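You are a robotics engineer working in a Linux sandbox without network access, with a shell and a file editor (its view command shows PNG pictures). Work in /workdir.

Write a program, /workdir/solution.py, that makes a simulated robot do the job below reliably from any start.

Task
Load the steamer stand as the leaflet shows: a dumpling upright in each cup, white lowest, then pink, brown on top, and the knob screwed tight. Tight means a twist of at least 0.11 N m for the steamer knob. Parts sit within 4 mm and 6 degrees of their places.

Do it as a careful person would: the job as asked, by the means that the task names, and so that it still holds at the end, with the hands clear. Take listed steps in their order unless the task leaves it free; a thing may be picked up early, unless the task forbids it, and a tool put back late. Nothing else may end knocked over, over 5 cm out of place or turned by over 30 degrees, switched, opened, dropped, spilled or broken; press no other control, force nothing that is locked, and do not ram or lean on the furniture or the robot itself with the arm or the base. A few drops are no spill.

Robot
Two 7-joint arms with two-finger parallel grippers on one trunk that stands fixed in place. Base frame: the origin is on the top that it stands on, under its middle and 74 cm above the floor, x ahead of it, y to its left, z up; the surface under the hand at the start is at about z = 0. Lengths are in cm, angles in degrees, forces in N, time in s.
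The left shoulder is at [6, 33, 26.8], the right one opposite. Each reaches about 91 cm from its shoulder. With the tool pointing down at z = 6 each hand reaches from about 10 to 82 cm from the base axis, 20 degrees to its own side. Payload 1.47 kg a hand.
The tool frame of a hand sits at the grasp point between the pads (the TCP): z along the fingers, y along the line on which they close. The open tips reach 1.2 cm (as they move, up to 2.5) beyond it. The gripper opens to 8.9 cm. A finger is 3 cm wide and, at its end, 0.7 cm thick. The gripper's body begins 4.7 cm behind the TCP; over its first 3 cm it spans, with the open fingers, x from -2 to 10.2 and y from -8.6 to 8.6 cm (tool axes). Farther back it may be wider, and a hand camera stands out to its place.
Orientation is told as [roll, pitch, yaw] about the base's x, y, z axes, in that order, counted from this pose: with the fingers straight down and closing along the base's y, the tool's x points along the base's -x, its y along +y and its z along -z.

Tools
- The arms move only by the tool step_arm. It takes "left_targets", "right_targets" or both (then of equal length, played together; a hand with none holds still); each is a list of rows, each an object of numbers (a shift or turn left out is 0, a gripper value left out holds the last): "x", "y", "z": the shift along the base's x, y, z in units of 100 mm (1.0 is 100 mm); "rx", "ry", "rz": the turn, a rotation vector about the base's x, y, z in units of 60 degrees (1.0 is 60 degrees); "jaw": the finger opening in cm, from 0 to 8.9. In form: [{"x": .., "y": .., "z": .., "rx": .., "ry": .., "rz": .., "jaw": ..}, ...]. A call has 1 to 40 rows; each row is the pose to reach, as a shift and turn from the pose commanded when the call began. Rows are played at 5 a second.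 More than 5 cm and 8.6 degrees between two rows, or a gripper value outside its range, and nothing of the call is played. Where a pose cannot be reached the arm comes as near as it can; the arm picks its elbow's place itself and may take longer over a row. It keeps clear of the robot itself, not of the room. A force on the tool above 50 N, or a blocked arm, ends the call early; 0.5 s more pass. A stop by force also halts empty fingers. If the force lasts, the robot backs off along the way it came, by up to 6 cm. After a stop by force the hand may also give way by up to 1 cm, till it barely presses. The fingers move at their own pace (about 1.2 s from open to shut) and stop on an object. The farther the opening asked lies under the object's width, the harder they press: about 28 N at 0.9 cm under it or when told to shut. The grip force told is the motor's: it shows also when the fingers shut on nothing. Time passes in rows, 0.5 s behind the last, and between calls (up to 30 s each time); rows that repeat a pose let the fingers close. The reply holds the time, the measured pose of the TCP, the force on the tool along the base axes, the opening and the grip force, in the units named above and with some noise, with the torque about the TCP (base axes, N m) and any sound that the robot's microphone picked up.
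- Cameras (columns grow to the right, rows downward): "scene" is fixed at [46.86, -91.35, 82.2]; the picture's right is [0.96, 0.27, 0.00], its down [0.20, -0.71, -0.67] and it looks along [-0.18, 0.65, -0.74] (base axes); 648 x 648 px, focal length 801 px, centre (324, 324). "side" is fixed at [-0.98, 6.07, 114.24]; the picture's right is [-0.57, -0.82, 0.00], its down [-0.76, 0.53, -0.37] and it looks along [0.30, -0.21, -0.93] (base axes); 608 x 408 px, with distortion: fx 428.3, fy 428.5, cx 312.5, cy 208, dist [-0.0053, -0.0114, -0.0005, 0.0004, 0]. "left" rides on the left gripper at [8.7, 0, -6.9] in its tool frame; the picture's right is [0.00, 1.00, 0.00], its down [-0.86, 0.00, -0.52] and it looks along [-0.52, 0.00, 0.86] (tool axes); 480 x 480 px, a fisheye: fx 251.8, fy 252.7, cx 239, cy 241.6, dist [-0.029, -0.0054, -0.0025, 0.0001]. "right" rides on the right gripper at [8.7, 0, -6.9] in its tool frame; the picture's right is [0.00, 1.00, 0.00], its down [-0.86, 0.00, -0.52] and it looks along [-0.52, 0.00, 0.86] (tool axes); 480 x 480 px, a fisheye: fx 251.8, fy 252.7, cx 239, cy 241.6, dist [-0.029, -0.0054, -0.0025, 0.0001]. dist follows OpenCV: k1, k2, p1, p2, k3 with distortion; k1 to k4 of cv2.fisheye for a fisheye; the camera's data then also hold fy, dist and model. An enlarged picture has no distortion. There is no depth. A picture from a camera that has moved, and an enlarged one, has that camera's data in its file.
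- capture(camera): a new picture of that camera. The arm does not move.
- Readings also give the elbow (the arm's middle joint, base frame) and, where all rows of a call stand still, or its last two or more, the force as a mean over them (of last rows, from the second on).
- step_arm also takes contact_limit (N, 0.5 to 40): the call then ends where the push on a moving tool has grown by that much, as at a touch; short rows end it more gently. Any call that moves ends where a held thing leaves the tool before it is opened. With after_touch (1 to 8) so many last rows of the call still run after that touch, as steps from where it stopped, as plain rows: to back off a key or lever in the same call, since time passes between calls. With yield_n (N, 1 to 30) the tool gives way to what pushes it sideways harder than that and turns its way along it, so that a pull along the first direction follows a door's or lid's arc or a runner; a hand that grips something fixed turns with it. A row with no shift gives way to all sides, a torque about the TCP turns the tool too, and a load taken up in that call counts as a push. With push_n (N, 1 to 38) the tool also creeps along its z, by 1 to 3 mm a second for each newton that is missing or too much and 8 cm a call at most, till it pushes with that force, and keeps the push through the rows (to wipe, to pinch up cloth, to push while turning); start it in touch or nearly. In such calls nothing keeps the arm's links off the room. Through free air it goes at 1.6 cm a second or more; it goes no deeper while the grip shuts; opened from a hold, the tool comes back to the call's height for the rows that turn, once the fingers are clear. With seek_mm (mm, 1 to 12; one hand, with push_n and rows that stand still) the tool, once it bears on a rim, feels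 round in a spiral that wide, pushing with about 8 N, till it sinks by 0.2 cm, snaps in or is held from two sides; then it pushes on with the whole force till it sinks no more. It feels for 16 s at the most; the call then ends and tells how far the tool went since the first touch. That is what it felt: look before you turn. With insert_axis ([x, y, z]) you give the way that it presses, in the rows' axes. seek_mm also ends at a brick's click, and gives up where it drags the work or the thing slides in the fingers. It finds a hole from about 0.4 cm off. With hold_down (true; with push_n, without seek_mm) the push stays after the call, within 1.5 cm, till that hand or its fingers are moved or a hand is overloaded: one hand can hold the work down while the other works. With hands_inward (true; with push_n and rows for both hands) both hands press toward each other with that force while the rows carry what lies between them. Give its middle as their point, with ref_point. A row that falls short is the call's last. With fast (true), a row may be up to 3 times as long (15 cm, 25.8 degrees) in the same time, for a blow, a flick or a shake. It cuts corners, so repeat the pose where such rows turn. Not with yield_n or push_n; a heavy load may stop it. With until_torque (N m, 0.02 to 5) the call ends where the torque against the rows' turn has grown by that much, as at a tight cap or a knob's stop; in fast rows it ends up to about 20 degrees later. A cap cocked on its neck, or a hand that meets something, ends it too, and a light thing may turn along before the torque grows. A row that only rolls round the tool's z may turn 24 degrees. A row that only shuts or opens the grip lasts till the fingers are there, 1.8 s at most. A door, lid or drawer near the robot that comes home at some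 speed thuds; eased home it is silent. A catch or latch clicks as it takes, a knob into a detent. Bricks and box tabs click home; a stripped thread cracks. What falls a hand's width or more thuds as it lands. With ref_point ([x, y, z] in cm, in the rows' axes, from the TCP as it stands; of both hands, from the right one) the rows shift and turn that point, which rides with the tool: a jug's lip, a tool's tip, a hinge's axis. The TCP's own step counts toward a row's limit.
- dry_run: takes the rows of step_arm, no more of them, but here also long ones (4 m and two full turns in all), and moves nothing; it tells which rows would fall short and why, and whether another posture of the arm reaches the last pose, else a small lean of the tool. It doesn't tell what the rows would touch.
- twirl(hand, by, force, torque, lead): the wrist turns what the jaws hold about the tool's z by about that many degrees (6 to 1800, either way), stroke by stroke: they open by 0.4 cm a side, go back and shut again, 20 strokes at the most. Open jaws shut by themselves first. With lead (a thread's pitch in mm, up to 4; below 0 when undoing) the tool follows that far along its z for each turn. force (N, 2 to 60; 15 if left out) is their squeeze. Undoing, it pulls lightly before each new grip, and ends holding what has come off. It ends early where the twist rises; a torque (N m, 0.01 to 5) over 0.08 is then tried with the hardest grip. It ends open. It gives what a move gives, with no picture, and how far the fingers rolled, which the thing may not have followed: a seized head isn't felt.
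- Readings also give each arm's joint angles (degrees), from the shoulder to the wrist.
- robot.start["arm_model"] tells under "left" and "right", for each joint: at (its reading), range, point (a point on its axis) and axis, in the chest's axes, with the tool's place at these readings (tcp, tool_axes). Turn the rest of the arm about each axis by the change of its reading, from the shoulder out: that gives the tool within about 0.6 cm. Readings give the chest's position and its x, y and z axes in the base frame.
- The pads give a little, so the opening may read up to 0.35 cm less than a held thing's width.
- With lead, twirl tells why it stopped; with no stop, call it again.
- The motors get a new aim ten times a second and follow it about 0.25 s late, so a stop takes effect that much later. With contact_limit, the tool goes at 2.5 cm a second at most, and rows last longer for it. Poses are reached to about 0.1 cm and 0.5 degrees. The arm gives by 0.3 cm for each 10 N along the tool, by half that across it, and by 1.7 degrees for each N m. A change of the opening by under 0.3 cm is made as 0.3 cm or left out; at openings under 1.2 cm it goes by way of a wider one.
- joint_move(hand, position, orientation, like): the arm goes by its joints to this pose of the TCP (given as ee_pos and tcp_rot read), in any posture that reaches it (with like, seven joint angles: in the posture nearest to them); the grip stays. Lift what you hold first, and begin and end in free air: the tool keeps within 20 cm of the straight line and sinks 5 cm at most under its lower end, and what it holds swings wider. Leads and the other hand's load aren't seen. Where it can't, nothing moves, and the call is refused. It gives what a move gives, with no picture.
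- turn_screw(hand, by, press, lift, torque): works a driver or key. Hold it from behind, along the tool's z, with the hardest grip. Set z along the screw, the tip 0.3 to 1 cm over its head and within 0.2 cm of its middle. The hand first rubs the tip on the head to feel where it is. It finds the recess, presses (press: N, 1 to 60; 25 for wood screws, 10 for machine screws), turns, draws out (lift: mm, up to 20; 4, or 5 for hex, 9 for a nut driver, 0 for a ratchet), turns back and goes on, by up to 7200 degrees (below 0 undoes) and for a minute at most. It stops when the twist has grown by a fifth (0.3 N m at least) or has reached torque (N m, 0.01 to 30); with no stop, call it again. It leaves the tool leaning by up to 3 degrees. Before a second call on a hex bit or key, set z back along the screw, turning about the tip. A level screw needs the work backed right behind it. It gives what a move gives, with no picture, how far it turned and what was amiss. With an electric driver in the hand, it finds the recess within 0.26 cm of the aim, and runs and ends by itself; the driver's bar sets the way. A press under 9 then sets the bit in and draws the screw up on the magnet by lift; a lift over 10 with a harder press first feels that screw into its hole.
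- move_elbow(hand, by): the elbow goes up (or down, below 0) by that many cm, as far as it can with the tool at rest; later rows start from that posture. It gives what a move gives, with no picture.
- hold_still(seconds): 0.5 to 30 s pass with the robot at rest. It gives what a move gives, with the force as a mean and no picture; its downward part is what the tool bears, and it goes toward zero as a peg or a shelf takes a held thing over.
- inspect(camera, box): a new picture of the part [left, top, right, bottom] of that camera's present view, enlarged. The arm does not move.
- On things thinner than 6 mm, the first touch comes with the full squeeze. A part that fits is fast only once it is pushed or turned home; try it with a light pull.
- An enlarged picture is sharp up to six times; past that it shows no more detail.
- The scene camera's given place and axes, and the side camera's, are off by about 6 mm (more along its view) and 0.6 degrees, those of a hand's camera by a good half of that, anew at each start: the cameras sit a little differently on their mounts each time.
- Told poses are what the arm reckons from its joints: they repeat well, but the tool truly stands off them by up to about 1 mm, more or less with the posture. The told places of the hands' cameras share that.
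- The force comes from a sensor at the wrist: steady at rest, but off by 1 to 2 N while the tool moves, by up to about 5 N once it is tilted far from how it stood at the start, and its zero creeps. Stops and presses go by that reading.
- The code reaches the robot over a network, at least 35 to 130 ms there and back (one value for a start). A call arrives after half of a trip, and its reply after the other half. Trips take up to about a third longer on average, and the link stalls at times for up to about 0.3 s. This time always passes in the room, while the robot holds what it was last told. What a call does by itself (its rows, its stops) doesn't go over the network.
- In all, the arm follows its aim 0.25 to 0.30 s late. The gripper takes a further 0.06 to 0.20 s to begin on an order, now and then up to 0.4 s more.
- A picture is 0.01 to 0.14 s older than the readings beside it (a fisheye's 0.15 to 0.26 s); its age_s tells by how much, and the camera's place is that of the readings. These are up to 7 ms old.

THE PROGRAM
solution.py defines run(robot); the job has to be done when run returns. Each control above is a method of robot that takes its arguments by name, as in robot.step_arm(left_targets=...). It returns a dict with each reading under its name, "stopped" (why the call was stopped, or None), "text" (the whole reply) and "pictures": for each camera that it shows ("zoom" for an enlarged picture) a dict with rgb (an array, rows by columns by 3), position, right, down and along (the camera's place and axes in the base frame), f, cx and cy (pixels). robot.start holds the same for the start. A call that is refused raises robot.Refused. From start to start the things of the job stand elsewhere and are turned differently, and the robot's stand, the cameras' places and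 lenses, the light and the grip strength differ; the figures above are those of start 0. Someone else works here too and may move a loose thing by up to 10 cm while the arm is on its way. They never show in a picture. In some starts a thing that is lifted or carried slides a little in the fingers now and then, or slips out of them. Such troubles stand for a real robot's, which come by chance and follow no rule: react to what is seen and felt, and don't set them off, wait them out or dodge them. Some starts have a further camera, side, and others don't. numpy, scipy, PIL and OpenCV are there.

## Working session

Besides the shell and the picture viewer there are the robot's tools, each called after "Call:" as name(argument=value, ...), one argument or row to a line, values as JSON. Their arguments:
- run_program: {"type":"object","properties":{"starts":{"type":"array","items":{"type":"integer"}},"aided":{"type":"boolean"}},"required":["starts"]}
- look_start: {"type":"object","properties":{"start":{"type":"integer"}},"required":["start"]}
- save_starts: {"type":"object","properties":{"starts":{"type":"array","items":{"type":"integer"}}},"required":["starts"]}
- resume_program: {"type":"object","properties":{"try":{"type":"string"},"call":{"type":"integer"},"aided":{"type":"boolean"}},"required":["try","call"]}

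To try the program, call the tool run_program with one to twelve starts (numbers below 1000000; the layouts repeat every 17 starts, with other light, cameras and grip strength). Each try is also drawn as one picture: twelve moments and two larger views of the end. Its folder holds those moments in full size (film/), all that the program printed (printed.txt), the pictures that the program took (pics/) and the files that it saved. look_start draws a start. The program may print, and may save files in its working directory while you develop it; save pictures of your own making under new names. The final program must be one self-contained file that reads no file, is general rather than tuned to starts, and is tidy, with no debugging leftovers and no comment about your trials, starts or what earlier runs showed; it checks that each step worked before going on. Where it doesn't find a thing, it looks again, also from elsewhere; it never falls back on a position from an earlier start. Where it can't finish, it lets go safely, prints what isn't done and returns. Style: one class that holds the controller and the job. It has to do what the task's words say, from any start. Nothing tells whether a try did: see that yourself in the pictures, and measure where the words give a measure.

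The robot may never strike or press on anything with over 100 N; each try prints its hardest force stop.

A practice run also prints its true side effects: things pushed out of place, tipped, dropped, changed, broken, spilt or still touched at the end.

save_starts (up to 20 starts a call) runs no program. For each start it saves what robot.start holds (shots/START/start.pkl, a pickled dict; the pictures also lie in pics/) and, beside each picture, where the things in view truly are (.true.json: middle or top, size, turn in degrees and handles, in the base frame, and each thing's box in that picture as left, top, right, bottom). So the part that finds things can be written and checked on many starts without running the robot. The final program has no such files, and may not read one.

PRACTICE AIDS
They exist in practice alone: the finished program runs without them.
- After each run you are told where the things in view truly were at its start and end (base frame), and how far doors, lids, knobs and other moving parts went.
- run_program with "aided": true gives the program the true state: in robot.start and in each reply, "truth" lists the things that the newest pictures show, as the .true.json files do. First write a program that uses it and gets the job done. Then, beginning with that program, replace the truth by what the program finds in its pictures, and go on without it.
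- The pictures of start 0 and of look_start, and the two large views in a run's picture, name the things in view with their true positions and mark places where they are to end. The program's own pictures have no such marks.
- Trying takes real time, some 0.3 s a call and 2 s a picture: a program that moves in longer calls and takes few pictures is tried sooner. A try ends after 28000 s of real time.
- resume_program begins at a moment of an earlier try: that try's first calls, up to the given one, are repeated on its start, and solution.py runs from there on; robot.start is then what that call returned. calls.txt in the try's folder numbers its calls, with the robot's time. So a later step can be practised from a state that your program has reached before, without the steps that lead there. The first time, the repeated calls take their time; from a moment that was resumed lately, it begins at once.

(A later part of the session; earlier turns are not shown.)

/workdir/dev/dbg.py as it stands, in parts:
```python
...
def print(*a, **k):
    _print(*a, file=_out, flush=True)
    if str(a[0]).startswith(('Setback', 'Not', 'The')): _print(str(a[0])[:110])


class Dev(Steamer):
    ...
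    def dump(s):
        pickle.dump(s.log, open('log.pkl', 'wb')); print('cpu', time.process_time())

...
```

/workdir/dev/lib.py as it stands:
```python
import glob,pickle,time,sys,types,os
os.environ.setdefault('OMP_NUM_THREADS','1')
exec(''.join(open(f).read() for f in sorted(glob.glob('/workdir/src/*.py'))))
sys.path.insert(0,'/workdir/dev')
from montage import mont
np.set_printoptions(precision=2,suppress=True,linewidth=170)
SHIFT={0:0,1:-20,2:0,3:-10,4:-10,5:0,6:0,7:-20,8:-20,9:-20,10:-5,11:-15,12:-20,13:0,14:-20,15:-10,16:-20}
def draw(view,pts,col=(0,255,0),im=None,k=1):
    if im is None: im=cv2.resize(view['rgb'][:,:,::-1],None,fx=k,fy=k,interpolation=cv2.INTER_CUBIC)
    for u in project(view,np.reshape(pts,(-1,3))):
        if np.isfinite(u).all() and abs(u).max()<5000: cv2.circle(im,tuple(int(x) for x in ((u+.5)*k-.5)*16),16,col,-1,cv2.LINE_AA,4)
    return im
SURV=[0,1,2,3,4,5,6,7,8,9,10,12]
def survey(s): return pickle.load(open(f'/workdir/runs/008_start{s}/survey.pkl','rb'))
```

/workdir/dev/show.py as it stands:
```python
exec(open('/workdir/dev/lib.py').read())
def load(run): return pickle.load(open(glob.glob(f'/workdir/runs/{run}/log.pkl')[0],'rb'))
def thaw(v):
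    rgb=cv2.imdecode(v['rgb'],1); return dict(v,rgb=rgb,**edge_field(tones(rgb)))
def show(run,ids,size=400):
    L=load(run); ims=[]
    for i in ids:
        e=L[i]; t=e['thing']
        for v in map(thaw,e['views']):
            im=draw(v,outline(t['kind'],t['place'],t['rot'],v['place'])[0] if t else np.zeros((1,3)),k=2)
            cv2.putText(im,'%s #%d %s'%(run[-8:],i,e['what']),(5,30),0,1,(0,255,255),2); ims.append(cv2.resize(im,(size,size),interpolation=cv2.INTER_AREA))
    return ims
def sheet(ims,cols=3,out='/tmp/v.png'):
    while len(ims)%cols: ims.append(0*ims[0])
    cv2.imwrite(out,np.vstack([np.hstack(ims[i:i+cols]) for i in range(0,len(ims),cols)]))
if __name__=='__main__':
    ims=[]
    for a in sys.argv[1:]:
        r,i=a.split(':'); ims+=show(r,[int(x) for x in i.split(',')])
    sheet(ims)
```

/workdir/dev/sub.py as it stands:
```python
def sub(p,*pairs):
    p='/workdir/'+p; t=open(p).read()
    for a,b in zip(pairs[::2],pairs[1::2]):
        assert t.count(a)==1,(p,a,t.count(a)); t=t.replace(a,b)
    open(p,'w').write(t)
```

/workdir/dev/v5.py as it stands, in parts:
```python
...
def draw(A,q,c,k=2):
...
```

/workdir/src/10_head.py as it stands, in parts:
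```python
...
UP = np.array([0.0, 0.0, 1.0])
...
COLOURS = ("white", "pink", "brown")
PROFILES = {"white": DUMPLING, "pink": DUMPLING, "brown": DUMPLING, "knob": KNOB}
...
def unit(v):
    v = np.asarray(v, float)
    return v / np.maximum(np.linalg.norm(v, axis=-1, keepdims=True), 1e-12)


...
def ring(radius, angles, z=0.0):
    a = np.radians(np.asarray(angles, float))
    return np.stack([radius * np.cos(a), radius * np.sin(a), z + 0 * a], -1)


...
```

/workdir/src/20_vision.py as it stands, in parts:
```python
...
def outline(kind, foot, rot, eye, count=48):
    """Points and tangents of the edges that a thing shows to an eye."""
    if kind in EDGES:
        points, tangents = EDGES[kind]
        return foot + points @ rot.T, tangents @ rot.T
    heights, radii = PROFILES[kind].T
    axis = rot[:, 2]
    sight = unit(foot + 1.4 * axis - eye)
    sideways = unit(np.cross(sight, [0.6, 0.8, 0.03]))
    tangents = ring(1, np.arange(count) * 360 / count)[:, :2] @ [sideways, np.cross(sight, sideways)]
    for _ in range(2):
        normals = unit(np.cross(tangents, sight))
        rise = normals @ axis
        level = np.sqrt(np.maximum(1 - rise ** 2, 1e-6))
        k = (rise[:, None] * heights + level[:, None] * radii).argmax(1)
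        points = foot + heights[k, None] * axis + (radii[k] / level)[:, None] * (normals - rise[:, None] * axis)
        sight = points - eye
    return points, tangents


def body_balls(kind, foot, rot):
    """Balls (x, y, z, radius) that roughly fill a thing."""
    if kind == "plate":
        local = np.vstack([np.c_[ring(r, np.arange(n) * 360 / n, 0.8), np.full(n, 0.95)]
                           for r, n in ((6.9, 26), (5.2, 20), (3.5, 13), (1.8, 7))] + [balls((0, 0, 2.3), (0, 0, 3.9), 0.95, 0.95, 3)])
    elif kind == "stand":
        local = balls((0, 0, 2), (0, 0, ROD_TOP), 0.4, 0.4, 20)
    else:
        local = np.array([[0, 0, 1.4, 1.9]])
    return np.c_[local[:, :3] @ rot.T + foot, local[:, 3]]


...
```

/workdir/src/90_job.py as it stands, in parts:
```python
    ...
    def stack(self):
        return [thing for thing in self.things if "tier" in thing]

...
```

Call:
run_program(
  starts=[18,21,22,24,25,26,27,28,30,31,32,33],
  aided=true,
)

```text
start 18: the program ran to its end; ended at 1182 s after 1039 calls; force stops 0; side effects: ds knob is still touched; picture: runs/033_start18/film.png
truly, at the start (base frame, cm): steamer stand middle [21.4, -33.4, 8.1], turned -54.0 degrees; steamer plate middle [12.9, -11.7, 2.3], turned 3.0 degrees; white dumpling middle [17.9, -46.3, 1.6], turned -122.0 degrees; white dumpling middle [7.7, -63.2, 1.6], turned 178.0 degrees; white dumpling middle [57.4, -63.2, 1.6], turned -162.0 degrees; white dumpling middle [28.9, -60.3, 2.0], turned -9.0 degrees; steamer plate middle [42.9, -2.3, 2.3], turned -88.0 degrees; pink dumpling middle [35.3, -60.6, 2.0], turned -102.0 degrees; pink dumpling middle [41.0, -55.5, 2.0], turned -163.0 degrees; pink dumpling middle [27.3, -75.5, 1.6], turned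 75.0 degrees; pink dumpling middle [28.5, -65.9, 2.0], turned -58.0 degrees; steamer plate middle [41.8, -27.8, 2.3], turned -87.0 degrees; brown dumpling middle [63.8, -68.4, 1.6], turned 27.0 degrees; brown dumpling middle [38.8, -44.3, 1.6], turned 160.0 degrees; brown dumpling middle [11.8, -54.0, 1.6], turned -171.0 degrees; brown dumpling middle [41.1, -69.9, 2.0], turned -176.0 degrees
truly, at the end (base frame, cm): steamer stand middle [23.5, -33.8, 8.1], turned -54.0 degrees; steamer plate middle [23.6, -33.8, 8.1], turned -11.0 degrees; white dumpling middle [28.4, -34.6, 3.1], turned -70.0 degrees; white dumpling middle [19.0, -32.8, 3.1], turned -74.0 degrees; white dumpling middle [22.8, -38.3, 3.1], turned -55.0 degrees; white dumpling middle [24.6, -29.0, 3.1], turned 61.0 degrees; steamer plate middle [23.5, -33.7, 12.7], turned -99.0 degrees; pink dumpling middle [24.6, -29.1, 7.7], turned -64.0 degrees; pink dumpling middle [28.4, -34.5, 7.7], turned 118.0 degrees; pink dumpling middle [23.0, -38.4, 7.7], turned -22.0 degrees; pink dumpling middle [19.2, -32.9, 7.7], turned 19.0 degrees; steamer plate middle [23.5, -33.8, 3.5], turned -101.0 degrees; brown dumpling middle [23.0, -38.4, 12.3], turned -174.0 degrees; brown dumpling middle [28.4, -34.3, 12.3], turned -159.0 degrees; brown dumpling middle [24.5, -29.1, 12.3], turned -96.0 degrees; brown dumpling middle [19.0, -32.8, 12.3], turned 105.0 degrees
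Setback: the white has slipped in the fingers.
Setback: the knob does not go onto the rod.
Setback: the knob does not go onto the rod.
Setback: the knob does not go onto the rod.
Setback: the knob does not go onto the rod.
Setback: the knob does not go onto the rod.
Setback: the knob does not go onto the rod.
Setback: the knob does not go onto the rod.
Setback: the knob does not go onto the rod.
Setback: the knob does not go onto the rod.
The end

start 21: the program ran to its end; ended at 205 s after 171 calls; force stops 0; side effects: ds white1 is still touched; picture: runs/033_start21/film.png
truly, at the start (base frame, cm): steamer stand middle [14.7, -15.1, 8.1], turned 65.0 degrees; steamer plate middle [16.9, 4.0, 2.3], turned -7.0 degrees; white dumpling middle [16.8, -37.4, 1.6], turned 137.0 degrees; white dumpling middle [8.0, -63.5, 1.6], turned 72.0 degrees; white dumpling middle [52.5, -58.1, 1.6], turned -82.0 degrees; white dumpling middle [32.6, -27.0, 1.6], turned 12.0 degrees; steamer plate middle [52.1, 8.3, 2.3], turned -89.0 degrees; pink dumpling middle [54.0, -65.5, 1.6], turned -81.0 degrees; pink dumpling middle [23.4, -27.8, 1.6], turned -59.0 degrees; pink dumpling middle [39.5, -31.4, 1.6], turned -73.0 degrees; pink dumpling middle [28.2, -20.0, 1.6], turned 9.0 degrees; steamer plate middle [43.7, -12.2, 2.3], turned -55.0 degrees; brown dumpling middle [58.6, -54.5, 1.6], turned 94.0 degrees; brown dumpling middle [41.4, -49.6, 2.0], turned -160.0 degrees; brown dumpling middle [30.9, -65.6, 1.6], turned 34.0 degrees; brown dumpling middle [39.5, -56.8, 2.0], turned 86.0 degrees
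truly, at the end (base frame, cm): steamer stand middle [14.7, -15.2, 8.1], turned 65.0 degrees; steamer plate middle [14.7, -15.1, 3.5], turned -30.0 degrees; white dumpling middle [10.7, -12.6, 3.0], turned -111.0 degrees; white dumpling middle [30.1, -34.2, 7.6], turned -129.0 degrees; white dumpling middle [52.5, -58.1, 1.6], turned -82.0 degrees; white dumpling middle [17.1, -10.8, 3.1], turned 116.0 degrees; steamer plate middle [52.1, 8.3, 2.3], turned -89.0 degrees; pink dumpling middle [54.0, -65.5, 1.6], turned -81.0 degrees; pink dumpling middle [23.4, -27.8, 1.6], turned -59.0 degrees; pink dumpling middle [39.5, -31.4, 1.6], turned -73.0 degrees; pink dumpling middle [28.2, -20.0, 1.6], turned 9.0 degrees; steamer plate middle [43.7, -12.2, 2.3], turned -55.0 degrees; brown dumpling middle [58.6, -54.5, 1.6], turned 94.0 degrees; brown dumpling middle [41.4, -49.6, 2.0], turned -160.0 degrees; brown dumpling middle [30.9, -65.6, 1.6], turned 34.0 degrees; brown dumpling middle [39.5, -56.8, 2.0], turned 86.0 degrees
Setback: the white has slipped in the fingers.
Setback: the white has slipped in the fingers.
Setback: the white has slipped in the fingers.
Setback: the white has slipped in the fingers.
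Setback: the white has slipped in the fingers.
Setback: the white has slipped in the fingers.
Setback: the white has slipped in the fingers.
Setback: the white has slipped in the fingers.
Setback: the white has slipped in the fingers.
Setback: the white has slipped in the fingers.
The end

start 22: the program ran to its end; ended at 604 s after 504 calls; force stops 0; side effects: none; picture: runs/033_start22/film.png
truly, at the start (base frame, cm): steamer stand middle [14.3, -14.3, 8.1], turned -95.0 degrees; steamer plate middle [21.0, 10.1, 2.3], turned -69.0 degrees; white dumpling middle [16.6, -44.6, 1.6], turned -122.0 degrees; white dumpling middle [46.5, -26.8, 1.6], turned 49.0 degrees; white dumpling middle [37.9, -22.1, 1.6], turned -176.0 degrees; white dumpling middle [38.2, -43.0, 2.0], turned 131.0 degrees; steamer plate middle [45.8, 15.7, 2.3], turned -79.0 degrees; pink dumpling middle [38.4, -56.8, 1.6], turned -126.0 degrees; pink dumpling middle [19.7, -26.7, 1.6], turned -91.0 degrees; pink dumpling middle [39.7, -36.5, 2.0], turned -14.0 degrees; pink dumpling middle [29.7, -19.5, 1.6], turned 129.0 degrees; steamer plate middle [44.1, -3.7, 2.3], turned -43.0 degrees; brown dumpling middle [30.8, -37.0, 2.0], turned -135.0 degrees; brown dumpling middle [29.8, -56.0, 1.6], turned -161.0 degrees; brown dumpling middle [27.7, -25.5, 1.6], turned -93.0 degrees; brown dumpling middle [55.2, -43.0, 1.6], turned 42.0 degrees
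truly, at the end (base frame, cm): steamer stand middle [14.2, -14.3, 8.1], turned -95.0 degrees; steamer plate middle [14.2, -14.3, 3.5], turned -91.0 degrees; white dumpling middle [14.3, -9.3, 3.1], turned -1.0 degrees; white dumpling middle [9.5, -14.2, 3.1], turned 153.0 degrees; white dumpling middle [19.0, -14.4, 3.1], turned -153.0 degrees; white dumpling middle [14.1, -18.8, 3.1], turned 91.0 degrees; steamer plate middle [45.8, 15.7, 2.3], turned -79.0 degrees; pink dumpling middle [9.5, -14.1, 7.7], turned -135.0 degrees; pink dumpling middle [18.7, -14.2, 7.7], turned -35.0 degrees; pink dumpling middle [14.2, -9.5, 7.7], turned -31.0 degrees; pink dumpling middle [14.5, -18.3, 7.6], turned -26.0 degrees; steamer plate middle [14.2, -14.3, 8.1], turned -89.0 degrees; brown dumpling middle [30.8, -37.0, 2.0], turned -135.0 degrees; brown dumpling middle [29.8, -56.0, 1.6], turned -161.0 degrees; brown dumpling middle [27.7, -25.5, 1.6], turned -93.0 degrees; brown dumpling middle [55.2, -43.0, 1.6], turned 42.0 degrees
Setback: the white has slipped in the fingers.
Setback: the pink is not where it was.
Setback: the fingers met something on their way to the pink.
Setback: the next part is not in sight.
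Setback: the next part is not in sight.
Setback: the next part is not in sight.
Setback: the next part is not in sight.
Setback: the next part is not in sight.
Setback: the next part is not in sight.
Setback: the next part is not in sight.
The end

start 24: the program ran to its end; ended at 960 s after 803 calls; force stops 0; side effects: ds knob is still touched; picture: runs/033_start24/film.png
truly, at the start (base frame, cm): steamer stand middle [21.6, -29.6, 8.1], turned 129.0 degrees; steamer plate middle [22.0, -8.8, 2.3], turned -7.0 degrees; white dumpling middle [7.1, -50.1, 1.6], turned -145.0 degrees; white dumpling middle [48.4, -65.9, 2.0], turned 61.0 degrees; white dumpling middle [35.0, -38.3, 1.6], turned -150.0 degrees; white dumpling middle [39.0, -75.4, 1.6], turned -54.0 degrees; steamer plate middle [49.5, -2.8, 2.3], turned -81.0 degrees; pink dumpling middle [34.8, -44.9, 1.6], turned 67.0 degrees; pink dumpling middle [52.5, -60.0, 1.6], turned -69.0 degrees; pink dumpling middle [46.8, -38.9, 1.6], turned -89.0 degrees; pink dumpling middle [13.8, -63.4, 1.6], turned 35.0 degrees; steamer plate middle [44.7, -22.9, 2.3], turned -54.0 degrees; brown dumpling middle [11.7, -72.1, 1.6], turned -121.0 degrees; brown dumpling middle [48.2, -54.2, 2.0], turned 23.0 degrees; brown dumpling middle [43.0, -53.8, 2.0], turned -99.0 degrees; brown dumpling middle [56.2, -67.5, 1.6], turned -9.0 degrees
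truly, at the end (base frame, cm): steamer stand middle [22.7, -28.5, 8.1], turned 129.0 degrees; steamer plate middle [22.7, -28.5, 3.5], turned -30.0 degrees; white dumpling middle [20.6, -32.6, 3.1], turned 59.0 degrees; white dumpling middle [25.2, -24.3, 3.1], turned -98.0 degrees; white dumpling middle [27.0, -30.7, 3.2], turned -123.0 degrees; steamer plate middle [22.7, -28.5, 12.7], turned -29.0 degrees; pink dumpling middle [26.9, -30.7, 7.7], turned 93.0 degrees; pink dumpling middle [20.6, -32.6, 7.7], turned 67.0 degrees; pink dumpling middle [25.2, -24.4, 7.7], turned -25.0 degrees; pink dumpling middle [18.7, -25.9, 7.7], turned 166.0 degrees; steamer plate middle [22.7, -28.5, 8.1], turned -120.0 degrees; brown dumpling middle [20.6, -32.5, 12.3], turned 62.0 degrees; brown dumpling middle [18.8, -26.0, 12.3], turned 128.0 degrees; brown dumpling middle [25.3, -24.3, 12.4], turned -87.0 degrees; brown dumpling middle [27.0, -30.6, 12.3], turned 112.0 degrees; steamer knob middle [22.7, -28.5, 18.9], turned -85.0 degrees
Setback: the white is not where it was.
Setback: the white has slipped in the fingers.
Setback: the white has slipped in the fingers.
Setback: the white has slipped in the fingers.
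Setback: the white has slipped in the fingers.
Setback: the white has slipped in the fingers.
Setback: the knob does not go onto the rod.
Setback: the knob does not go onto the rod.
Setback: the knob does not go onto the rod.
Setback: the knob does not go onto the rod.
The end

start 25: the program ran to its end; ended at 955 s after 810 calls; force stops 0; side effects: none; picture: runs/033_start25/film.png
truly, at the start (base frame, cm): steamer stand middle [29.1, -31.2, 8.1], turned -89.0 degrees; steamer plate middle [15.4, -12.7, 2.3], turned 179.0 degrees; white dumpling middle [27.6, -43.8, 1.6], turned -121.0 degrees; white dumpling middle [42.3, -37.3, 1.6], turned -171.0 degrees; white dumpling middle [48.1, -61.5, 2.0], turned 103.0 degrees; white dumpling middle [9.8, -60.6, 1.6], turned 60.0 degrees; steamer plate middle [48.8, -3.2, 2.3], turned -77.0 degrees; pink dumpling middle [48.6, -55.3, 2.0], turned 98.0 degrees; pink dumpling middle [27.4, -76.7, 1.6], turned 108.0 degrees; pink dumpling middle [19.1, -46.1, 1.6], turned 6.0 degrees; pink dumpling middle [7.7, -50.3, 1.6], turned -73.0 degrees; steamer plate middle [45.5, -22.2, 2.3], turned -50.0 degrees; brown dumpling middle [28.7, -62.4, 2.0], turned 165.0 degrees; brown dumpling middle [56.0, -62.0, 1.6], turned 57.0 degrees; brown dumpling middle [34.6, -59.0, 2.0], turned -22.0 degrees; brown dumpling middle [48.6, -37.5, 1.6], turned -111.0 degrees
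truly, at the end (base frame, cm): steamer stand middle [28.8, -31.4, 8.1], turned -97.0 degrees; steamer plate middle [28.8, -31.3, 8.1], turned 71.0 degrees; white dumpling middle [33.2, -32.9, 3.1], turned -54.0 degrees; white dumpling middle [30.3, -26.7, 3.1], turned -163.0 degrees; white dumpling middle [27.5, -35.9, 3.1], turned 79.0 degrees; white dumpling middle [24.4, -29.7, 3.1], turned -120.0 degrees; steamer plate middle [28.8, -31.3, 12.7], turned -18.0 degrees; pink dumpling middle [30.4, -26.8, 7.7], turned 172.0 degrees; pink dumpling middle [24.2, -29.8, 7.7], turned 90.0 degrees; pink dumpling middle [27.5, -35.6, 7.7], turned 44.0 degrees; pink dumpling middle [33.4, -32.9, 7.7], turned -17.0 degrees; steamer plate middle [28.7, -31.4, 3.5], turned -109.0 degrees; brown dumpling middle [27.5, -35.7, 12.3], turned -178.0 degrees; brown dumpling middle [33.1, -32.7, 12.3], turned 136.0 degrees; brown dumpling middle [24.6, -29.9, 12.3], turned 1.0 degrees; brown dumpling middle [30.4, -26.9, 12.3], turned -77.0 degrees
Setback: the plate is not where it was.
Setback: the knob does not go onto the rod.
The end

start 26: the program ran to its end; ended at 166 s after 137 calls; force stops 0; side effects: ds white3 is still touched; picture: runs/033_start26/film.png
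truly, at the start (base frame, cm): steamer stand middle [23.6, -27.2, 8.1], turned -63.0 degrees; steamer plate middle [17.3, -6.3, 2.3], turned 87.0 degrees; white dumpling middle [44.9, -60.9, 2.0], turned -32.0 degrees; white dumpling middle [40.7, -70.8, 2.0], turned -102.0 degrees; white dumpling middle [31.0, -46.3, 1.6], turned -5.0 degrees; white dumpling middle [42.1, -38.2, 1.6], turned -44.0 degrees; steamer plate middle [47.7, -3.5, 2.3], turned -70.0 degrees; pink dumpling middle [10.4, -42.1, 1.6], turned -33.0 degrees; pink dumpling middle [49.7, -41.6, 1.6], turned 153.0 degrees; pink dumpling middle [58.3, -63.7, 1.6], turned 179.0 degrees; pink dumpling middle [26.0, -70.2, 2.0], turned 139.0 degrees; steamer plate middle [45.5, -22.2, 2.3], turned -50.0 degrees; brown dumpling middle [31.6, -40.7, 1.6], turned 179.0 degrees; brown dumpling middle [32.5, -58.9, 2.0], turned 115.0 degrees; brown dumpling middle [38.4, -62.1, 2.0], turned 128.0 degrees; brown dumpling middle [34.2, -75.9, 1.6], turned 163.0 degrees
truly, at the end (base frame, cm): steamer stand middle [23.6, -27.2, 8.1], turned -63.0 degrees; steamer plate middle [23.6, -27.2, 3.5], turned 51.0 degrees; white dumpling middle [44.9, -60.9, 2.0], turned -32.0 degrees; white dumpling middle [40.7, -70.8, 2.0], turned -102.0 degrees; white dumpling middle [26.5, -23.5, 3.1], turned 92.0 degrees; white dumpling middle [39.1, -35.5, 7.6], turned -44.0 degrees; steamer plate middle [47.7, -3.5, 2.3], turned -70.0 degrees; pink dumpling middle [10.4, -42.1, 1.6], turned -33.0 degrees; pink dumpling middle [49.7, -41.6, 1.6], turned 153.0 degrees; pink dumpling middle [58.3, -63.7, 1.6], turned 179.0 degrees; pink dumpling middle [26.0, -70.2, 2.0], turned 139.0 degrees; steamer plate middle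 [45.5, -22.2, 2.3], turned -50.0 degrees; brown dumpling middle [31.6, -40.7, 1.6], turned 179.0 degrees; brown dumpling middle [32.5, -58.9, 2.0], turned 115.0 degrees; brown dumpling middle [38.4, -62.1, 2.0], turned 128.0 degrees; brown dumpling middle [34.2, -75.9, 1.6], turned 163.0 degrees
Setback: the white has slipped in the fingers.
Setback: the white has slipped in the fingers.
Setback: the white has slipped in the fingers.
Setback: the white has slipped in the fingers.
Setback: the white has slipped in the fingers.
Setback: the white has slipped in the fingers.
Setback: the white has slipped in the fingers.
Setback: the white has slipped in the fingers.
Setback: the white has slipped in the fingers.
Setback: the white has slipped in the fingers.
The end

start 27: the program ran to its end; ended at 963 s after 788 calls; force stops 0; side effects: ds white0 broken; picture: runs/033_start27/film.png
truly, at the start (base frame, cm): steamer stand middle [26.4, -17.4, 8.1], turned -91.0 degrees; steamer plate middle [24.1, 2.2, 2.3], turned 2.0 degrees; white dumpling middle [24.7, -31.7, 1.6], turned -5.0 degrees; white dumpling middle [41.9, -29.7, 1.6], turned 79.0 degrees; white dumpling middle [31.5, -34.8, 1.6], turned -2.0 degrees; white dumpling middle [20.4, -47.1, 1.6], turned 13.0 degrees; steamer plate middle [42.3, 11.3, 2.3], turned -92.0 degrees; pink dumpling middle [16.6, -34.6, 1.6], turned -127.0 degrees; pink dumpling middle [32.3, -28.2, 1.6], turned 56.0 degrees; pink dumpling middle [45.8, -39.1, 2.0], turned 33.0 degrees; pink dumpling middle [47.6, -22.5, 1.6], turned 29.0 degrees; steamer plate middle [45.5, -7.2, 2.3], turned -50.0 degrees; brown dumpling middle [30.1, -41.4, 2.0], turned -154.0 degrees; brown dumpling middle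 [39.6, -39.6, 2.0], turned -87.0 degrees; brown dumpling middle [14.3, -41.7, 1.6], turned -178.0 degrees; brown dumpling middle [62.6, -51.9, 1.6], turned 92.0 degrees
truly, at the end (base frame, cm): steamer stand middle [26.2, -16.8, 8.1], turned -98.0 degrees; steamer plate middle [26.2, -16.8, 3.5], turned -17.0 degrees; white dumpling middle [30.9, -18.3, 3.1], turned -45.0 degrees; white dumpling middle [21.8, -15.2, 3.1], turned -170.0 degrees; white dumpling middle [27.9, -12.3, 3.1], turned 111.0 degrees; white dumpling middle [25.0, -21.5, 3.1], turned -30.0 degrees; steamer plate middle [26.3, -16.8, 12.7], turned -16.0 degrees; pink dumpling middle [27.8, -12.4, 7.7], turned -119.0 degrees; pink dumpling middle [30.9, -18.1, 7.7], turned 90.0 degrees; pink dumpling middle [25.1, -21.4, 7.7], turned 95.0 degrees; pink dumpling middle [21.9, -15.1, 7.7], turned 58.0 degrees; steamer plate middle [26.3, -16.8, 8.1], turned -107.0 degrees; brown dumpling middle [21.9, -15.4, 12.3], turned -65.0 degrees; brown dumpling middle [25.1, -21.3, 12.3], turned -159.0 degrees; brown dumpling middle [30.9, -18.1, 12.3], turned -122.0 degrees; brown dumpling middle [27.7, -12.4, 12.3], turned -122.0 degrees
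Setback: the right arm was stopped: stopped (right hand): the held thing left the tool; the commanded pose is 
Setback: the white has slipped in the fingers.
Setback: the white has slipped in the fingers.
The end

start 28: the program ran to its end; ended at 333 s after 265 calls; force stops 0; side effects: ds white0 is still touched; picture: runs/033_start28/film.png
truly, at the start (base frame, cm): steamer stand middle [23.5, -29.2, 8.1], turned -177.0 degrees; steamer plate middle [19.5, -1.2, 2.3], turned 95.0 degrees; white dumpling middle [29.6, -49.0, 2.0], turned -71.0 degrees; white dumpling middle [21.4, -17.7, 1.6], turned -131.0 degrees; white dumpling middle [43.4, -50.8, 2.0], turned -95.0 degrees; white dumpling middle [41.3, -41.8, 1.6], turned -34.0 degrees; steamer plate middle [50.0, 0.9, 2.3], turned -79.0 degrees; pink dumpling middle [29.6, -55.0, 2.0], turned 32.0 degrees; pink dumpling middle [35.4, -32.9, 1.6], turned 96.0 degrees; pink dumpling middle [49.2, -41.9, 1.6], turned 12.0 degrees; pink dumpling middle [10.9, -41.5, 1.6], turned -134.0 degrees; steamer plate middle [42.8, -18.4, 2.3], turned -45.0 degrees; brown dumpling middle [55.1, -57.4, 1.6], turned 76.0 degrees; brown dumpling middle [54.0, -68.7, 1.6], turned -115.0 degrees; brown dumpling middle [7.5, -52.0, 1.6], turned 157.0 degrees; brown dumpling middle [16.9, -59.2, 1.6], turned -141.0 degrees
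truly, at the end (base frame, cm): steamer stand middle [23.5, -29.2, 8.1], turned -177.0 degrees; steamer plate middle [19.5, -1.2, 2.3], turned 95.0 degrees; white dumpling middle [18.6, -28.6, 6.8], turned 98.0 degrees; white dumpling middle [24.4, -24.6, 3.1], turned 164.0 degrees; white dumpling middle [43.4, -50.6, 2.0], turned -95.0 degrees; white dumpling middle [41.3, -41.8, 1.6], turned -34.0 degrees; steamer plate middle [50.0, 0.9, 2.3], turned -79.0 degrees; pink dumpling middle [29.5, -54.7, 2.0], turned 31.0 degrees; pink dumpling middle [35.4, -32.9, 1.6], turned 96.0 degrees; pink dumpling middle [49.2, -41.9, 1.6], turned 12.0 degrees; pink dumpling middle [10.9, -41.5, 1.6], turned -134.0 degrees; steamer plate middle [23.5, -29.2, 3.5], turned -10.0 degrees; brown dumpling middle [55.1, -57.4, 1.6], turned 76.0 degrees; brown dumpling middle [54.0, -68.7, 1.6], turned -115.0 degrees; brown dumpling middle [7.5, -52.0, 1.6], turned 157.0 degrees; brown dumpling middle [16.9, -59.2, 1.6], turned -141.0 degrees
Setback: the white has slipped in the fingers.
Setback: the white has slipped in the fingers.
Setback: the white has slipped in the fingers.
Setback: the white has slipped in the fingers.
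Setback: the white has slipped in the fingers.
Setback: the white has slipped in the fingers.
Setback: the hand was stopped: stopped in row 4 (right hand): the held thing left the tool; the commanded pose
Setback: the white has slipped in the fingers.
Setback: the white has slipped in the fingers.
Setback: the white has slipped in the fingers.
The end

start 30: the program ran to its end; ended at 584 s after 477 calls; force stops 0; side effects: ds plate1 is still touched; picture: runs/033_start30/film.png
truly, at the start (base frame, cm): steamer stand middle [19.0, -6.0, 8.1], turned -18.0 degrees; steamer plate middle [23.3, 12.6, 2.3], turned -91.0 degrees; white dumpling middle [44.5, -17.9, 1.6], turned -96.0 degrees; white dumpling middle [50.4, -17.0, 1.6], turned 149.0 degrees; white dumpling middle [17.3, -45.6, 1.6], turned -175.0 degrees; white dumpling middle [39.7, -55.2, 1.6], turned 126.0 degrees; steamer plate middle [51.3, 16.6, 2.3], turned -86.0 degrees; pink dumpling middle [33.4, -55.8, 1.6], turned -4.0 degrees; pink dumpling middle [26.5, -18.0, 1.6], turned 40.0 degrees; pink dumpling middle [62.2, -43.5, 1.6], turned 80.0 degrees; pink dumpling middle [24.5, -40.8, 2.0], turned 168.0 degrees; steamer plate middle [45.5, -2.2, 2.3], turned -50.0 degrees; brown dumpling middle [43.5, -24.0, 1.6], turned -19.0 degrees; brown dumpling middle [44.3, -37.7, 2.0], turned -67.0 degrees; brown dumpling middle [30.6, -43.9, 2.0], turned 88.0 degrees; brown dumpling middle [23.6, -25.5, 1.6], turned -111.0 degrees
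truly, at the end (base frame, cm): steamer stand middle [14.5, -10.5, 8.1], turned -17.0 degrees; steamer plate middle [14.4, -10.5, 3.5], turned -46.0 degrees; white dumpling middle [10.9, -7.1, 3.1], turned -83.0 degrees; white dumpling middle [10.8, -13.8, 3.1], turned -162.0 degrees; white dumpling middle [17.8, -13.8, 3.1], turned -110.0 degrees; white dumpling middle [17.5, -7.3, 3.1], turned 83.0 degrees; steamer plate middle [42.0, 12.4, 7.6], turned -131.0 degrees; pink dumpling middle [11.0, -13.8, 7.7], turned 75.0 degrees; pink dumpling middle [17.8, -6.9, 7.7], turned 61.0 degrees; pink dumpling middle [17.9, -13.6, 7.7], turned -171.0 degrees; pink dumpling middle [10.9, -7.0, 7.7], turned -109.0 degrees; steamer plate middle [14.5, -10.5, 8.1], turned -45.0 degrees; brown dumpling middle [43.5, -24.0, 1.6], turned -19.0 degrees; brown dumpling middle [44.3, -37.7, 2.0], turned -67.0 degrees; brown dumpling middle [30.6, -43.9, 2.0], turned 88.0 degrees; brown dumpling middle [23.6, -25.5, 1.6], turned -111.0 degrees
Setback: the hand was stopped: stopped in row 5 (right hand): the held thing left the tool; the commanded pose
Setback: the right arm was stopped: stopped (right hand): the held thing left the tool; the commanded pose is 
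Setback: the plate is not where it was.
Setback: the plate has slipped in the fingers.
Setback: the plate has slipped in the fingers.
Setback: the plate has slipped in the fingers.
Setback: the plate has slipped in the fingers.
Setback: the plate has slipped in the fingers.
Setback: the plate has slipped in the fingers.
Setback: the plate has slipped in the fingers.
The end

start 31: the program ran to its end; ended at 1011 s after 800 calls; force stops 0; side effects: none; picture: runs/033_start31/film.png
truly, at the start (base frame, cm): steamer stand middle [23.3, -35.1, 8.1], turned 101.0 degrees; steamer plate middle [18.0, -7.7, 2.3], turned 46.0 degrees; white dumpling middle [27.3, -69.8, 2.0], turned 179.0 degrees; white dumpling middle [10.7, -46.9, 1.6], turned 20.0 degrees; white dumpling middle [31.2, -77.0, 1.6], turned -141.0 degrees; white dumpling middle [5.3, -54.6, 1.6], turned 102.0 degrees; steamer plate middle [42.0, -5.1, 2.3], turned -54.0 degrees; pink dumpling middle [39.1, -65.2, 2.0], turned -50.0 degrees; pink dumpling middle [42.3, -54.8, 2.0], turned -144.0 degrees; pink dumpling middle [25.3, -47.1, 1.6], turned 103.0 degrees; pink dumpling middle [30.1, -60.5, 2.0], turned -22.0 degrees; steamer plate middle [41.2, -27.5, 2.3], turned 176.0 degrees; brown dumpling middle [62.1, -64.1, 1.6], turned -97.0 degrees; brown dumpling middle [20.5, -56.1, 1.6], turned -152.0 degrees; brown dumpling middle [54.8, -69.1, 1.6], turned -104.0 degrees; brown dumpling middle [45.9, -42.6, 1.6], turned 136.0 degrees
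truly, at the end (base frame, cm): steamer stand middle [23.6, -34.5, 8.1], turned 93.0 degrees; steamer plate middle [23.6, -34.5, 8.1], turned 55.0 degrees; white dumpling middle [20.8, -38.4, 3.1], turned 29.0 degrees; white dumpling middle [26.2, -30.5, 3.1], turned 71.0 degrees; white dumpling middle [27.6, -37.3, 3.1], turned 122.0 degrees; white dumpling middle [19.8, -31.6, 3.1], turned -129.0 degrees; steamer plate middle [23.6, -34.5, 12.7], turned -33.0 degrees; pink dumpling middle [27.7, -37.3, 7.7], turned -53.0 degrees; pink dumpling middle [20.9, -38.5, 7.7], turned 79.0 degrees; pink dumpling middle [26.3, -30.6, 7.7], turned 161.0 degrees; pink dumpling middle [19.8, -31.6, 7.7], turned 98.0 degrees; steamer plate middle [23.6, -34.5, 3.5], turned 144.0 degrees; brown dumpling middle [27.7, -37.2, 12.3], turned 23.0 degrees; brown dumpling middle [26.4, -30.5, 12.3], turned -143.0 degrees; brown dumpling middle [20.9, -38.3, 12.3], turned 7.0 degrees; brown dumpling middle [19.8, -31.9, 12.3], turned 173.0 degrees
Setback: the stand is not where it was.
Setback: the white has slipped in the fingers.
Setback: the pink has slipped in the fingers.
Setback: the hand was stopped: stopped in row 5 (right hand): the held thing left the tool; the commanded pose
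The end

start 32: the program ran to its end; ended at 323 s after 267 calls; force stops 0; side effects: ds white3 is still touched; picture: runs/033_start32/film.png
truly, at the start (base frame, cm): steamer stand middle [24.1, -12.2, 8.1], turned -45.0 degrees; steamer plate middle [27.3, 7.7, 2.3], turned -90.0 degrees; white dumpling middle [31.9, -30.3, 1.6], turned -29.0 degrees; white dumpling middle [35.6, -36.8, 1.6], turned 141.0 degrees; white dumpling middle [57.0, -64.6, 1.6], turned 147.0 degrees; white dumpling middle [25.7, -58.4, 2.0], turned 13.0 degrees; steamer plate middle [46.3, 6.0, 2.3], turned -93.0 degrees; pink dumpling middle [7.5, -45.3, 1.6], turned 137.0 degrees; pink dumpling middle [43.0, -34.8, 1.6], turned -137.0 degrees; pink dumpling middle [25.5, -30.0, 1.6], turned -29.0 degrees; pink dumpling middle [47.4, -28.7, 1.6], turned -166.0 degrees; steamer plate middle [45.5, -12.2, 2.3], turned -50.0 degrees; brown dumpling middle [37.1, -51.7, 2.0], turned -100.0 degrees; brown dumpling middle [27.6, -51.9, 2.0], turned 11.0 degrees; brown dumpling middle [27.9, -66.2, 1.6], turned 93.0 degrees; brown dumpling middle [41.2, -44.9, 2.0], turned -56.0 degrees
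truly, at the end (base frame, cm): steamer stand middle [24.1, -12.2, 8.1], turned -45.0 degrees; steamer plate middle [24.0, -12.2, 3.5], turned -29.0 degrees; white dumpling middle [26.3, -7.8, 3.1], turned 86.0 degrees; white dumpling middle [20.0, -9.6, 3.1], turned -147.0 degrees; white dumpling middle [57.0, -64.6, 1.6], turned 147.0 degrees; white dumpling middle [34.6, -24.9, 7.6], turned 0.0 degrees; steamer plate middle [46.3, 6.0, 2.3], turned -93.0 degrees; pink dumpling middle [7.5, -45.3, 1.6], turned 137.0 degrees; pink dumpling middle [43.0, -34.8, 1.6], turned -137.0 degrees; pink dumpling middle [25.5, -30.0, 1.6], turned -29.0 degrees; pink dumpling middle [47.4, -28.7, 1.6], turned -166.0 degrees; steamer plate middle [45.5, -12.2, 2.3], turned -50.0 degrees; brown dumpling middle [37.1, -51.7, 2.0], turned -100.0 degrees; brown dumpling middle [27.6, -51.9, 2.0], turned 11.0 degrees; brown dumpling middle [27.9, -66.2, 1.6], turned 93.0 degrees; brown dumpling middle [41.2, -44.9, 2.0], turned -56.0 degrees
Setback: the white has slipped in the fingers.
Setback: the white has slipped in the fingers.
Setback: the white has slipped in the fingers.
Setback: the white has slipped in the fingers.
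Setback: the white has slipped in the fingers.
Setback: the white has slipped in the fingers.
Setback: the white has slipped in the fingers.
Setback: the white has slipped in the fingers.
Setback: the white has slipped in the fingers.
Setback: the white has slipped in the fingers.
The end

start 33: the program ran to its end; ended at 175 s after 142 calls; force stops 0; side effects: ds white0 is still touched; picture: runs/033_start33/film.png
truly, at the start (base frame, cm): steamer stand middle [27.5, -36.4, 8.1], turned -88.0 degrees; steamer plate middle [11.4, -16.6, 2.3], turned 10.0 degrees; white dumpling middle [16.4, -31.6, 1.6], turned 34.0 degrees; white dumpling middle [48.5, -61.9, 2.0], turned -59.0 degrees; white dumpling middle [9.0, -61.4, 1.6], turned -89.0 degrees; white dumpling middle [33.1, -62.7, 2.0], turned 177.0 degrees; steamer plate middle [43.6, -2.3, 2.3], turned -82.0 degrees; pink dumpling middle [17.9, -64.3, 1.6], turned 112.0 degrees; pink dumpling middle [30.4, -55.9, 2.0], turned 164.0 degrees; pink dumpling middle [36.1, -47.2, 1.6], turned -125.0 degrees; pink dumpling middle [31.5, -75.8, 1.6], turned -3.0 degrees; steamer plate middle [45.5, -22.2, 2.3], turned -50.0 degrees; brown dumpling middle [16.0, -45.3, 1.6], turned 177.0 degrees; brown dumpling middle [66.3, -59.8, 1.6], turned 46.0 degrees; brown dumpling middle [9.8, -44.3, 1.6], turned -141.0 degrees; brown dumpling middle [60.1, -69.4, 1.6], turned -63.0 degrees
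truly, at the end (base frame, cm): steamer stand middle [27.5, -36.4, 8.1], turned -88.0 degrees; steamer plate middle [11.4, -16.6, 2.3], turned 10.0 degrees; white dumpling middle [27.1, -20.6, 7.6], turned 58.0 degrees; white dumpling middle [48.5, -61.9, 2.0], turned -59.0 degrees; white dumpling middle [9.0, -61.4, 1.6], turned -89.0 degrees; white dumpling middle [33.1, -62.7, 2.0], turned 177.0 degrees; steamer plate middle [43.6, -2.3, 2.3], turned -82.0 degrees; pink dumpling middle [17.9, -64.3, 1.6], turned 112.0 degrees; pink dumpling middle [30.4, -55.9, 2.0], turned 164.0 degrees; pink dumpling middle [36.1, -47.2, 1.6], turned -125.0 degrees; pink dumpling middle [31.5, -75.8, 1.6], turned -3.0 degrees; steamer plate middle [27.5, -36.4, 3.5], turned -100.0 degrees; brown dumpling middle [16.0, -45.3, 1.6], turned 177.0 degrees; brown dumpling middle [66.3, -59.8, 1.6], turned 46.0 degrees; brown dumpling middle [9.8, -44.3, 1.6], turned -141.0 degrees; brown dumpling middle [60.1, -69.4, 1.6], turned -63.0 degrees
Setback: the white has slipped in the fingers.
Setback: the white has slipped in the fingers.
Setback: the white has slipped in the fingers.
Setback: the white has slipped in the fingers.
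Setback: the white has slipped in the fingers.
Setback: the white has slipped in the fingers.
Setback: the white has slipped in the fingers.
Setback: the white has slipped in the fingers.
Setback: the white has slipped in the fingers.
Setback: the white has slipped in the fingers.
The end
```

```bash
cd /workdir && for n in 21 26 32 33 28 18 24 31 22 27; do echo "== $n"; grep -B3 -m1 "white has slipped" runs/033_start$n/log.txt | head -3 | cut -c1-150; done
```

```text
== 21
 157.7 c120 gripped  white w 2.95 g 8.5 F [-0.3, 1.0, 3.2] T [0.02, -0.07, 0.0]
 157.7 c121 held     #31 white [  8.23 -63.7    0.  ] sup 0.54 est-true [ 0.24 -0.09  0.  ] tilt 0/0
 161.5 c124 held     #32 white [  8.24 -63.68   6.87] sup 0.31 est-true [ 0.23 -0.08 -0.03] tilt 0/0
== 26
 117.6 c88 measure  #21 white [ 42.02 -38.16   0.  ] sup 0.70 est-true [-0.08  0.04  0.  ] tilt 0/0
 122.8 c91 gripped  white w 2.92 g 8.5 F [-0.7, -0.2, 0.2] T [0.04, -0.11, -0.02]
 122.8 c92 held     #22 white [ 41.89 -38.21  -0.01] sup 0.37 est-true [-0.18 -0.12 -0.01] tilt 1/0
== 32
  91.8 c65 gripped  white w 2.96 g 6.8 F [-0.2, -0.1, 0.4] T [0.0, -0.01, 0.01]
  91.8 c66 held     #11 white [ 31.87 -30.45   0.01] sup 0.53 est-true [-0.06 -0.05  0.01] tilt 1/0
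  95.6 c69 held     #12 white [ 31.88 -30.64   7.01] sup 0.36 est-true [-0.13 -0.24  0.01] tilt 0/0
== 33
  89.7 c63 measure  #12 white [ 16.5  -31.63   0.  ] sup 0.74 est-true [ 0.1  -0.03  0.  ] tilt 0/0
  95.3 c66 gripped  white w 2.92 g 8.0 F [0.1, 0.2, 0.2] T [-0.03, 0.04, 0.02]
  95.3 c67 held     #13 white [ 16.08 -31.59  -0.  ] sup 0.34 est-true [-0.31  0.12 -0.  ] tilt 0/1
== 28
  87.7 c61 measure  #10 white [ 21.41 -17.7    0.  ] sup 0.65 est-true [0.01 0.   0.  ] tilt 0/0
  93.0 c64 gripped  white w 2.91 g 6.0 F [-0.4, 0.2, 0.7] T [-0.07, -0.06, 0.03]
  93.0 c65 held     #11 white [ 21.32 -17.78   0.  ] sup 0.38 est-true [-0.08 -0.08  0.  ] tilt 0/1
== 18
 167.7 c133 measure  #30 white [  7.7  -63.19   0.  ] sup 0.80 est-true [0.   0.01 0.  ] tilt 0/0
 172.8 c136 gripped  white w 3.0 g 6.6 F [-0.5, 0.2, 0.2] T [-0.01, -0.07, -0.02]
 172.8 c137 held     #31 white [  7.6  -62.99   0.  ] sup 0.30 est-true [-0.    0.21  0.  ] tilt 0/0
== 24
 211.8 c161 gripped  white w 2.97 g 6.2 F [0.0, 0.3, 0.2] T [-0.05, -0.01, 0.01]
 211.8 c162 held     #34 white [ 46.65 -60.88   0.4 ] sup 0.43 est-true [-0.03  0.12 -0.  ] tilt 1/0
 216.6 c165 held     #35 white [ 46.64 -60.89   7.32] sup 0.36 est-true [-0.04  0.11 -0.08] tilt 1/0
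== 31
 181.0 c141 held     #33 white [ 27.28 -70.     7.26] sup 0.56 est-true [-0.02 -0.2  -0.04] tilt 0/0
 185.1 c144 measure  #34 plate [ 23.25 -35.12   1.18] sup 0.86 est-true [ 0.05 -0.02 -0.02] tilt 0/1 dyaw 0
 187.5 c146 held     #35 white [ 20.92 -39.25   5.27] sup 0.39 est-true [-0.14  0.12 -0.03] tilt 2/1
== 22
  91.0 c66 held     #14 white [ 37.76 -22.09   7.  ] sup 0.56 est-true [-0.16  0.    0.1 ] tilt 1/0
  94.8 c69 measure  #15 plate [ 14.24 -14.45   1.2 ] sup 0.88 est-true [ 0.04 -0.05  0.  ] tilt 0/0 dyaw 1
  97.1 c71 held     #16 white [ 18.94 -14.55   5.37] sup 0.40 est-true [-0.24 -0.1   0.07] tilt 2/1
== 27
 185.0 c146 measure  #33 white [ 41.91 -29.71   0.  ] sup 0.75 est-true [ 0.01 -0.01  0.  ] tilt 0/0
 190.2 c149 gripped  white w 2.93 g 8.0 F [-0.8, 0.2, -0.1] T [-0.03, -0.07, 0.02]
 190.2 c150 held     #34 white [ 41.85 -29.86  -0.01] sup 0.34 est-true [-0.03 -0.15 -0.01] tilt 1/0
```

```bash
cd /workdir && python dev/show.py 033_start21:32 033_start26:22 033_start32:12 033_start33:13 033_start18:31 033_start31:35
```

```text
(no output)
```

View /tmp/v.png

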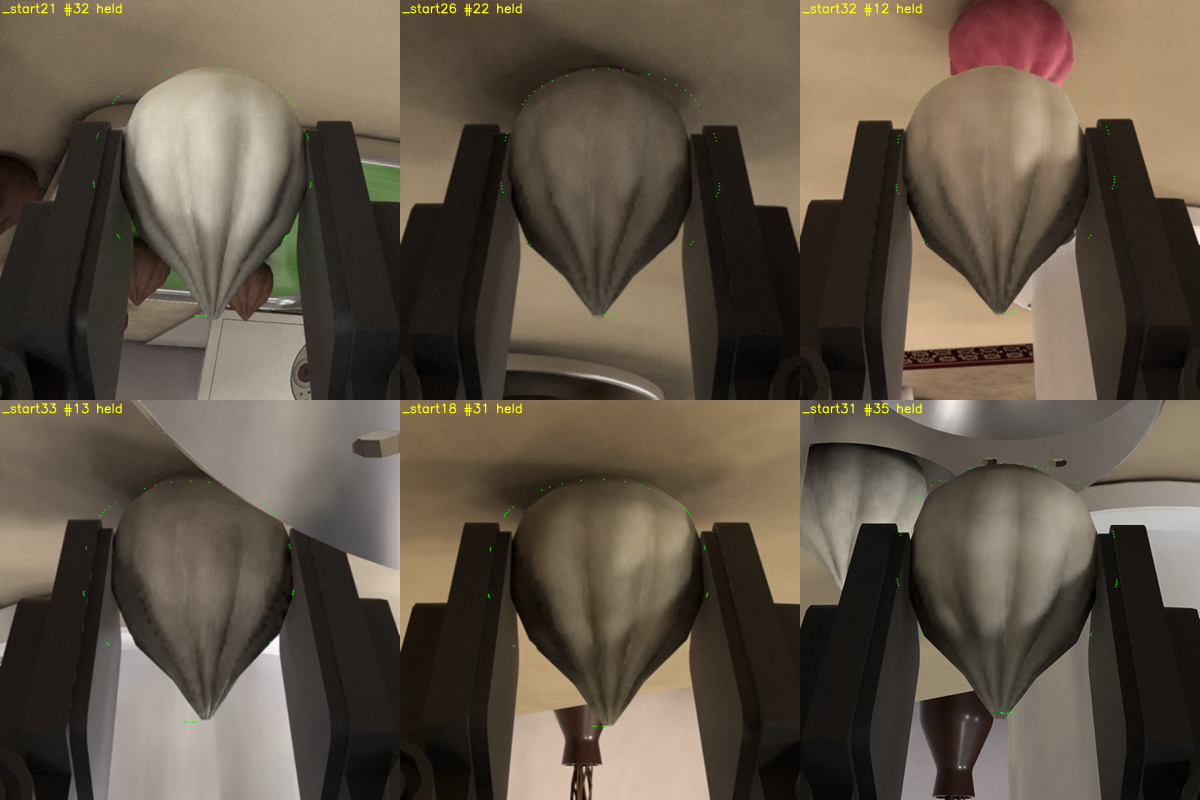

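```bash
cd /workdir && python - <<'EOF'
import sys,re; sys.path.insert(0,'dev')
from sub import sub
t=open('src/20_vision.py').read()
a=t.index('    heights, radii = PROFILES[kind].T'); b=t.index('def body_balls(')
t=t[:a]+'''    # A round thing is as wide, on each side, as its widest ring; this is worked out in its own axes.
    heights, radii = PROFILES[kind].T
    eye = np.linalg.solve(rot, eye - foot)
    sight = unit(1.4 * UP - eye)
    sideways = unit(np.cross(sight, [0.6, 0.8, 0.03]))
    tangents = ring(1, np.linspace(0, 360, 73))[:, :2] @ [sideways, np.cross(sight, sideways)]
    for _ in range(2):
        normals = unit(np.cross(tangents, sight))
        k = (np.outer(normals[:, 2], heights) + np.outer(np.hypot(*normals[:, :2].T), radii)).argmax(1)
        points = heights[k, None] * UP + radii[k, None] * unit(normals * [1, 1, 0])
        sight = points - eye
    length = np.r_[0, np.cumsum(np.linalg.norm(np.cross(np.diff(points, axis=0), unit(sight[1:])), axis=1))]
    points = np.stack([np.interp(np.linspace(0, length[-1], count + 1), length, column) for column in points.T], 1) @ rot.T
    return foot + (points[1:] + points[:-1]) / 2, unit(np.diff(points, axis=0))


'''+t[b:]
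open('src/20_vision.py','w').write(t)
EOF
cat > dev/t20.py <<'EOF'
exec(open('/workdir/dev/show.py').read().split("if __name__")[0])
import random; random.seed(0)
data={'measure':[], 'held':[]}
for n in (18,22,24,25,27,30,31):
    E=[]
    for e in load('033_start%d'%n):
        t=e['thing']
        if not t or t['kind'] not in COLOURS or not e['truth'] or 'tier' in t: continue
        c=t['place']+t['rot'][:,2]*1.6
        T=min([x for x in e['truth'] if t['kind'] in x['name']],key=lambda x:np.linalg.norm(x['centre']-c),default=None)
        if T is None or np.linalg.norm(T['centre']-c)>0.6 or T['tilt']>1 or T['centre'][2]>2.05: continue
        if e['what']=='measure' and e['views'][0]['tool'][0][2]>9.5: continue
        E.append((e,T))
    for w in data: data[w]+=[x for x in E if x[0]['what']==w][:12]
pickle.dump(data,open('/tmp/dump.pkl','wb')); print({k:len(v) for k,v in data.items()})
ims=[]
for e,T in data['measure'][::13][:6]:
    v=thaw(e['views'][0]); t=e['thing']; ims.append(cv2.resize(draw(v,outline(t['kind'],t['place'],t['rot'],v['place'])[0],k=2),(400,400),interpolation=cv2.INTER_AREA))
sheet(ims)
EOF
python dev/t20.py
```

```text
{'measure': 77, 'held': 77}
```

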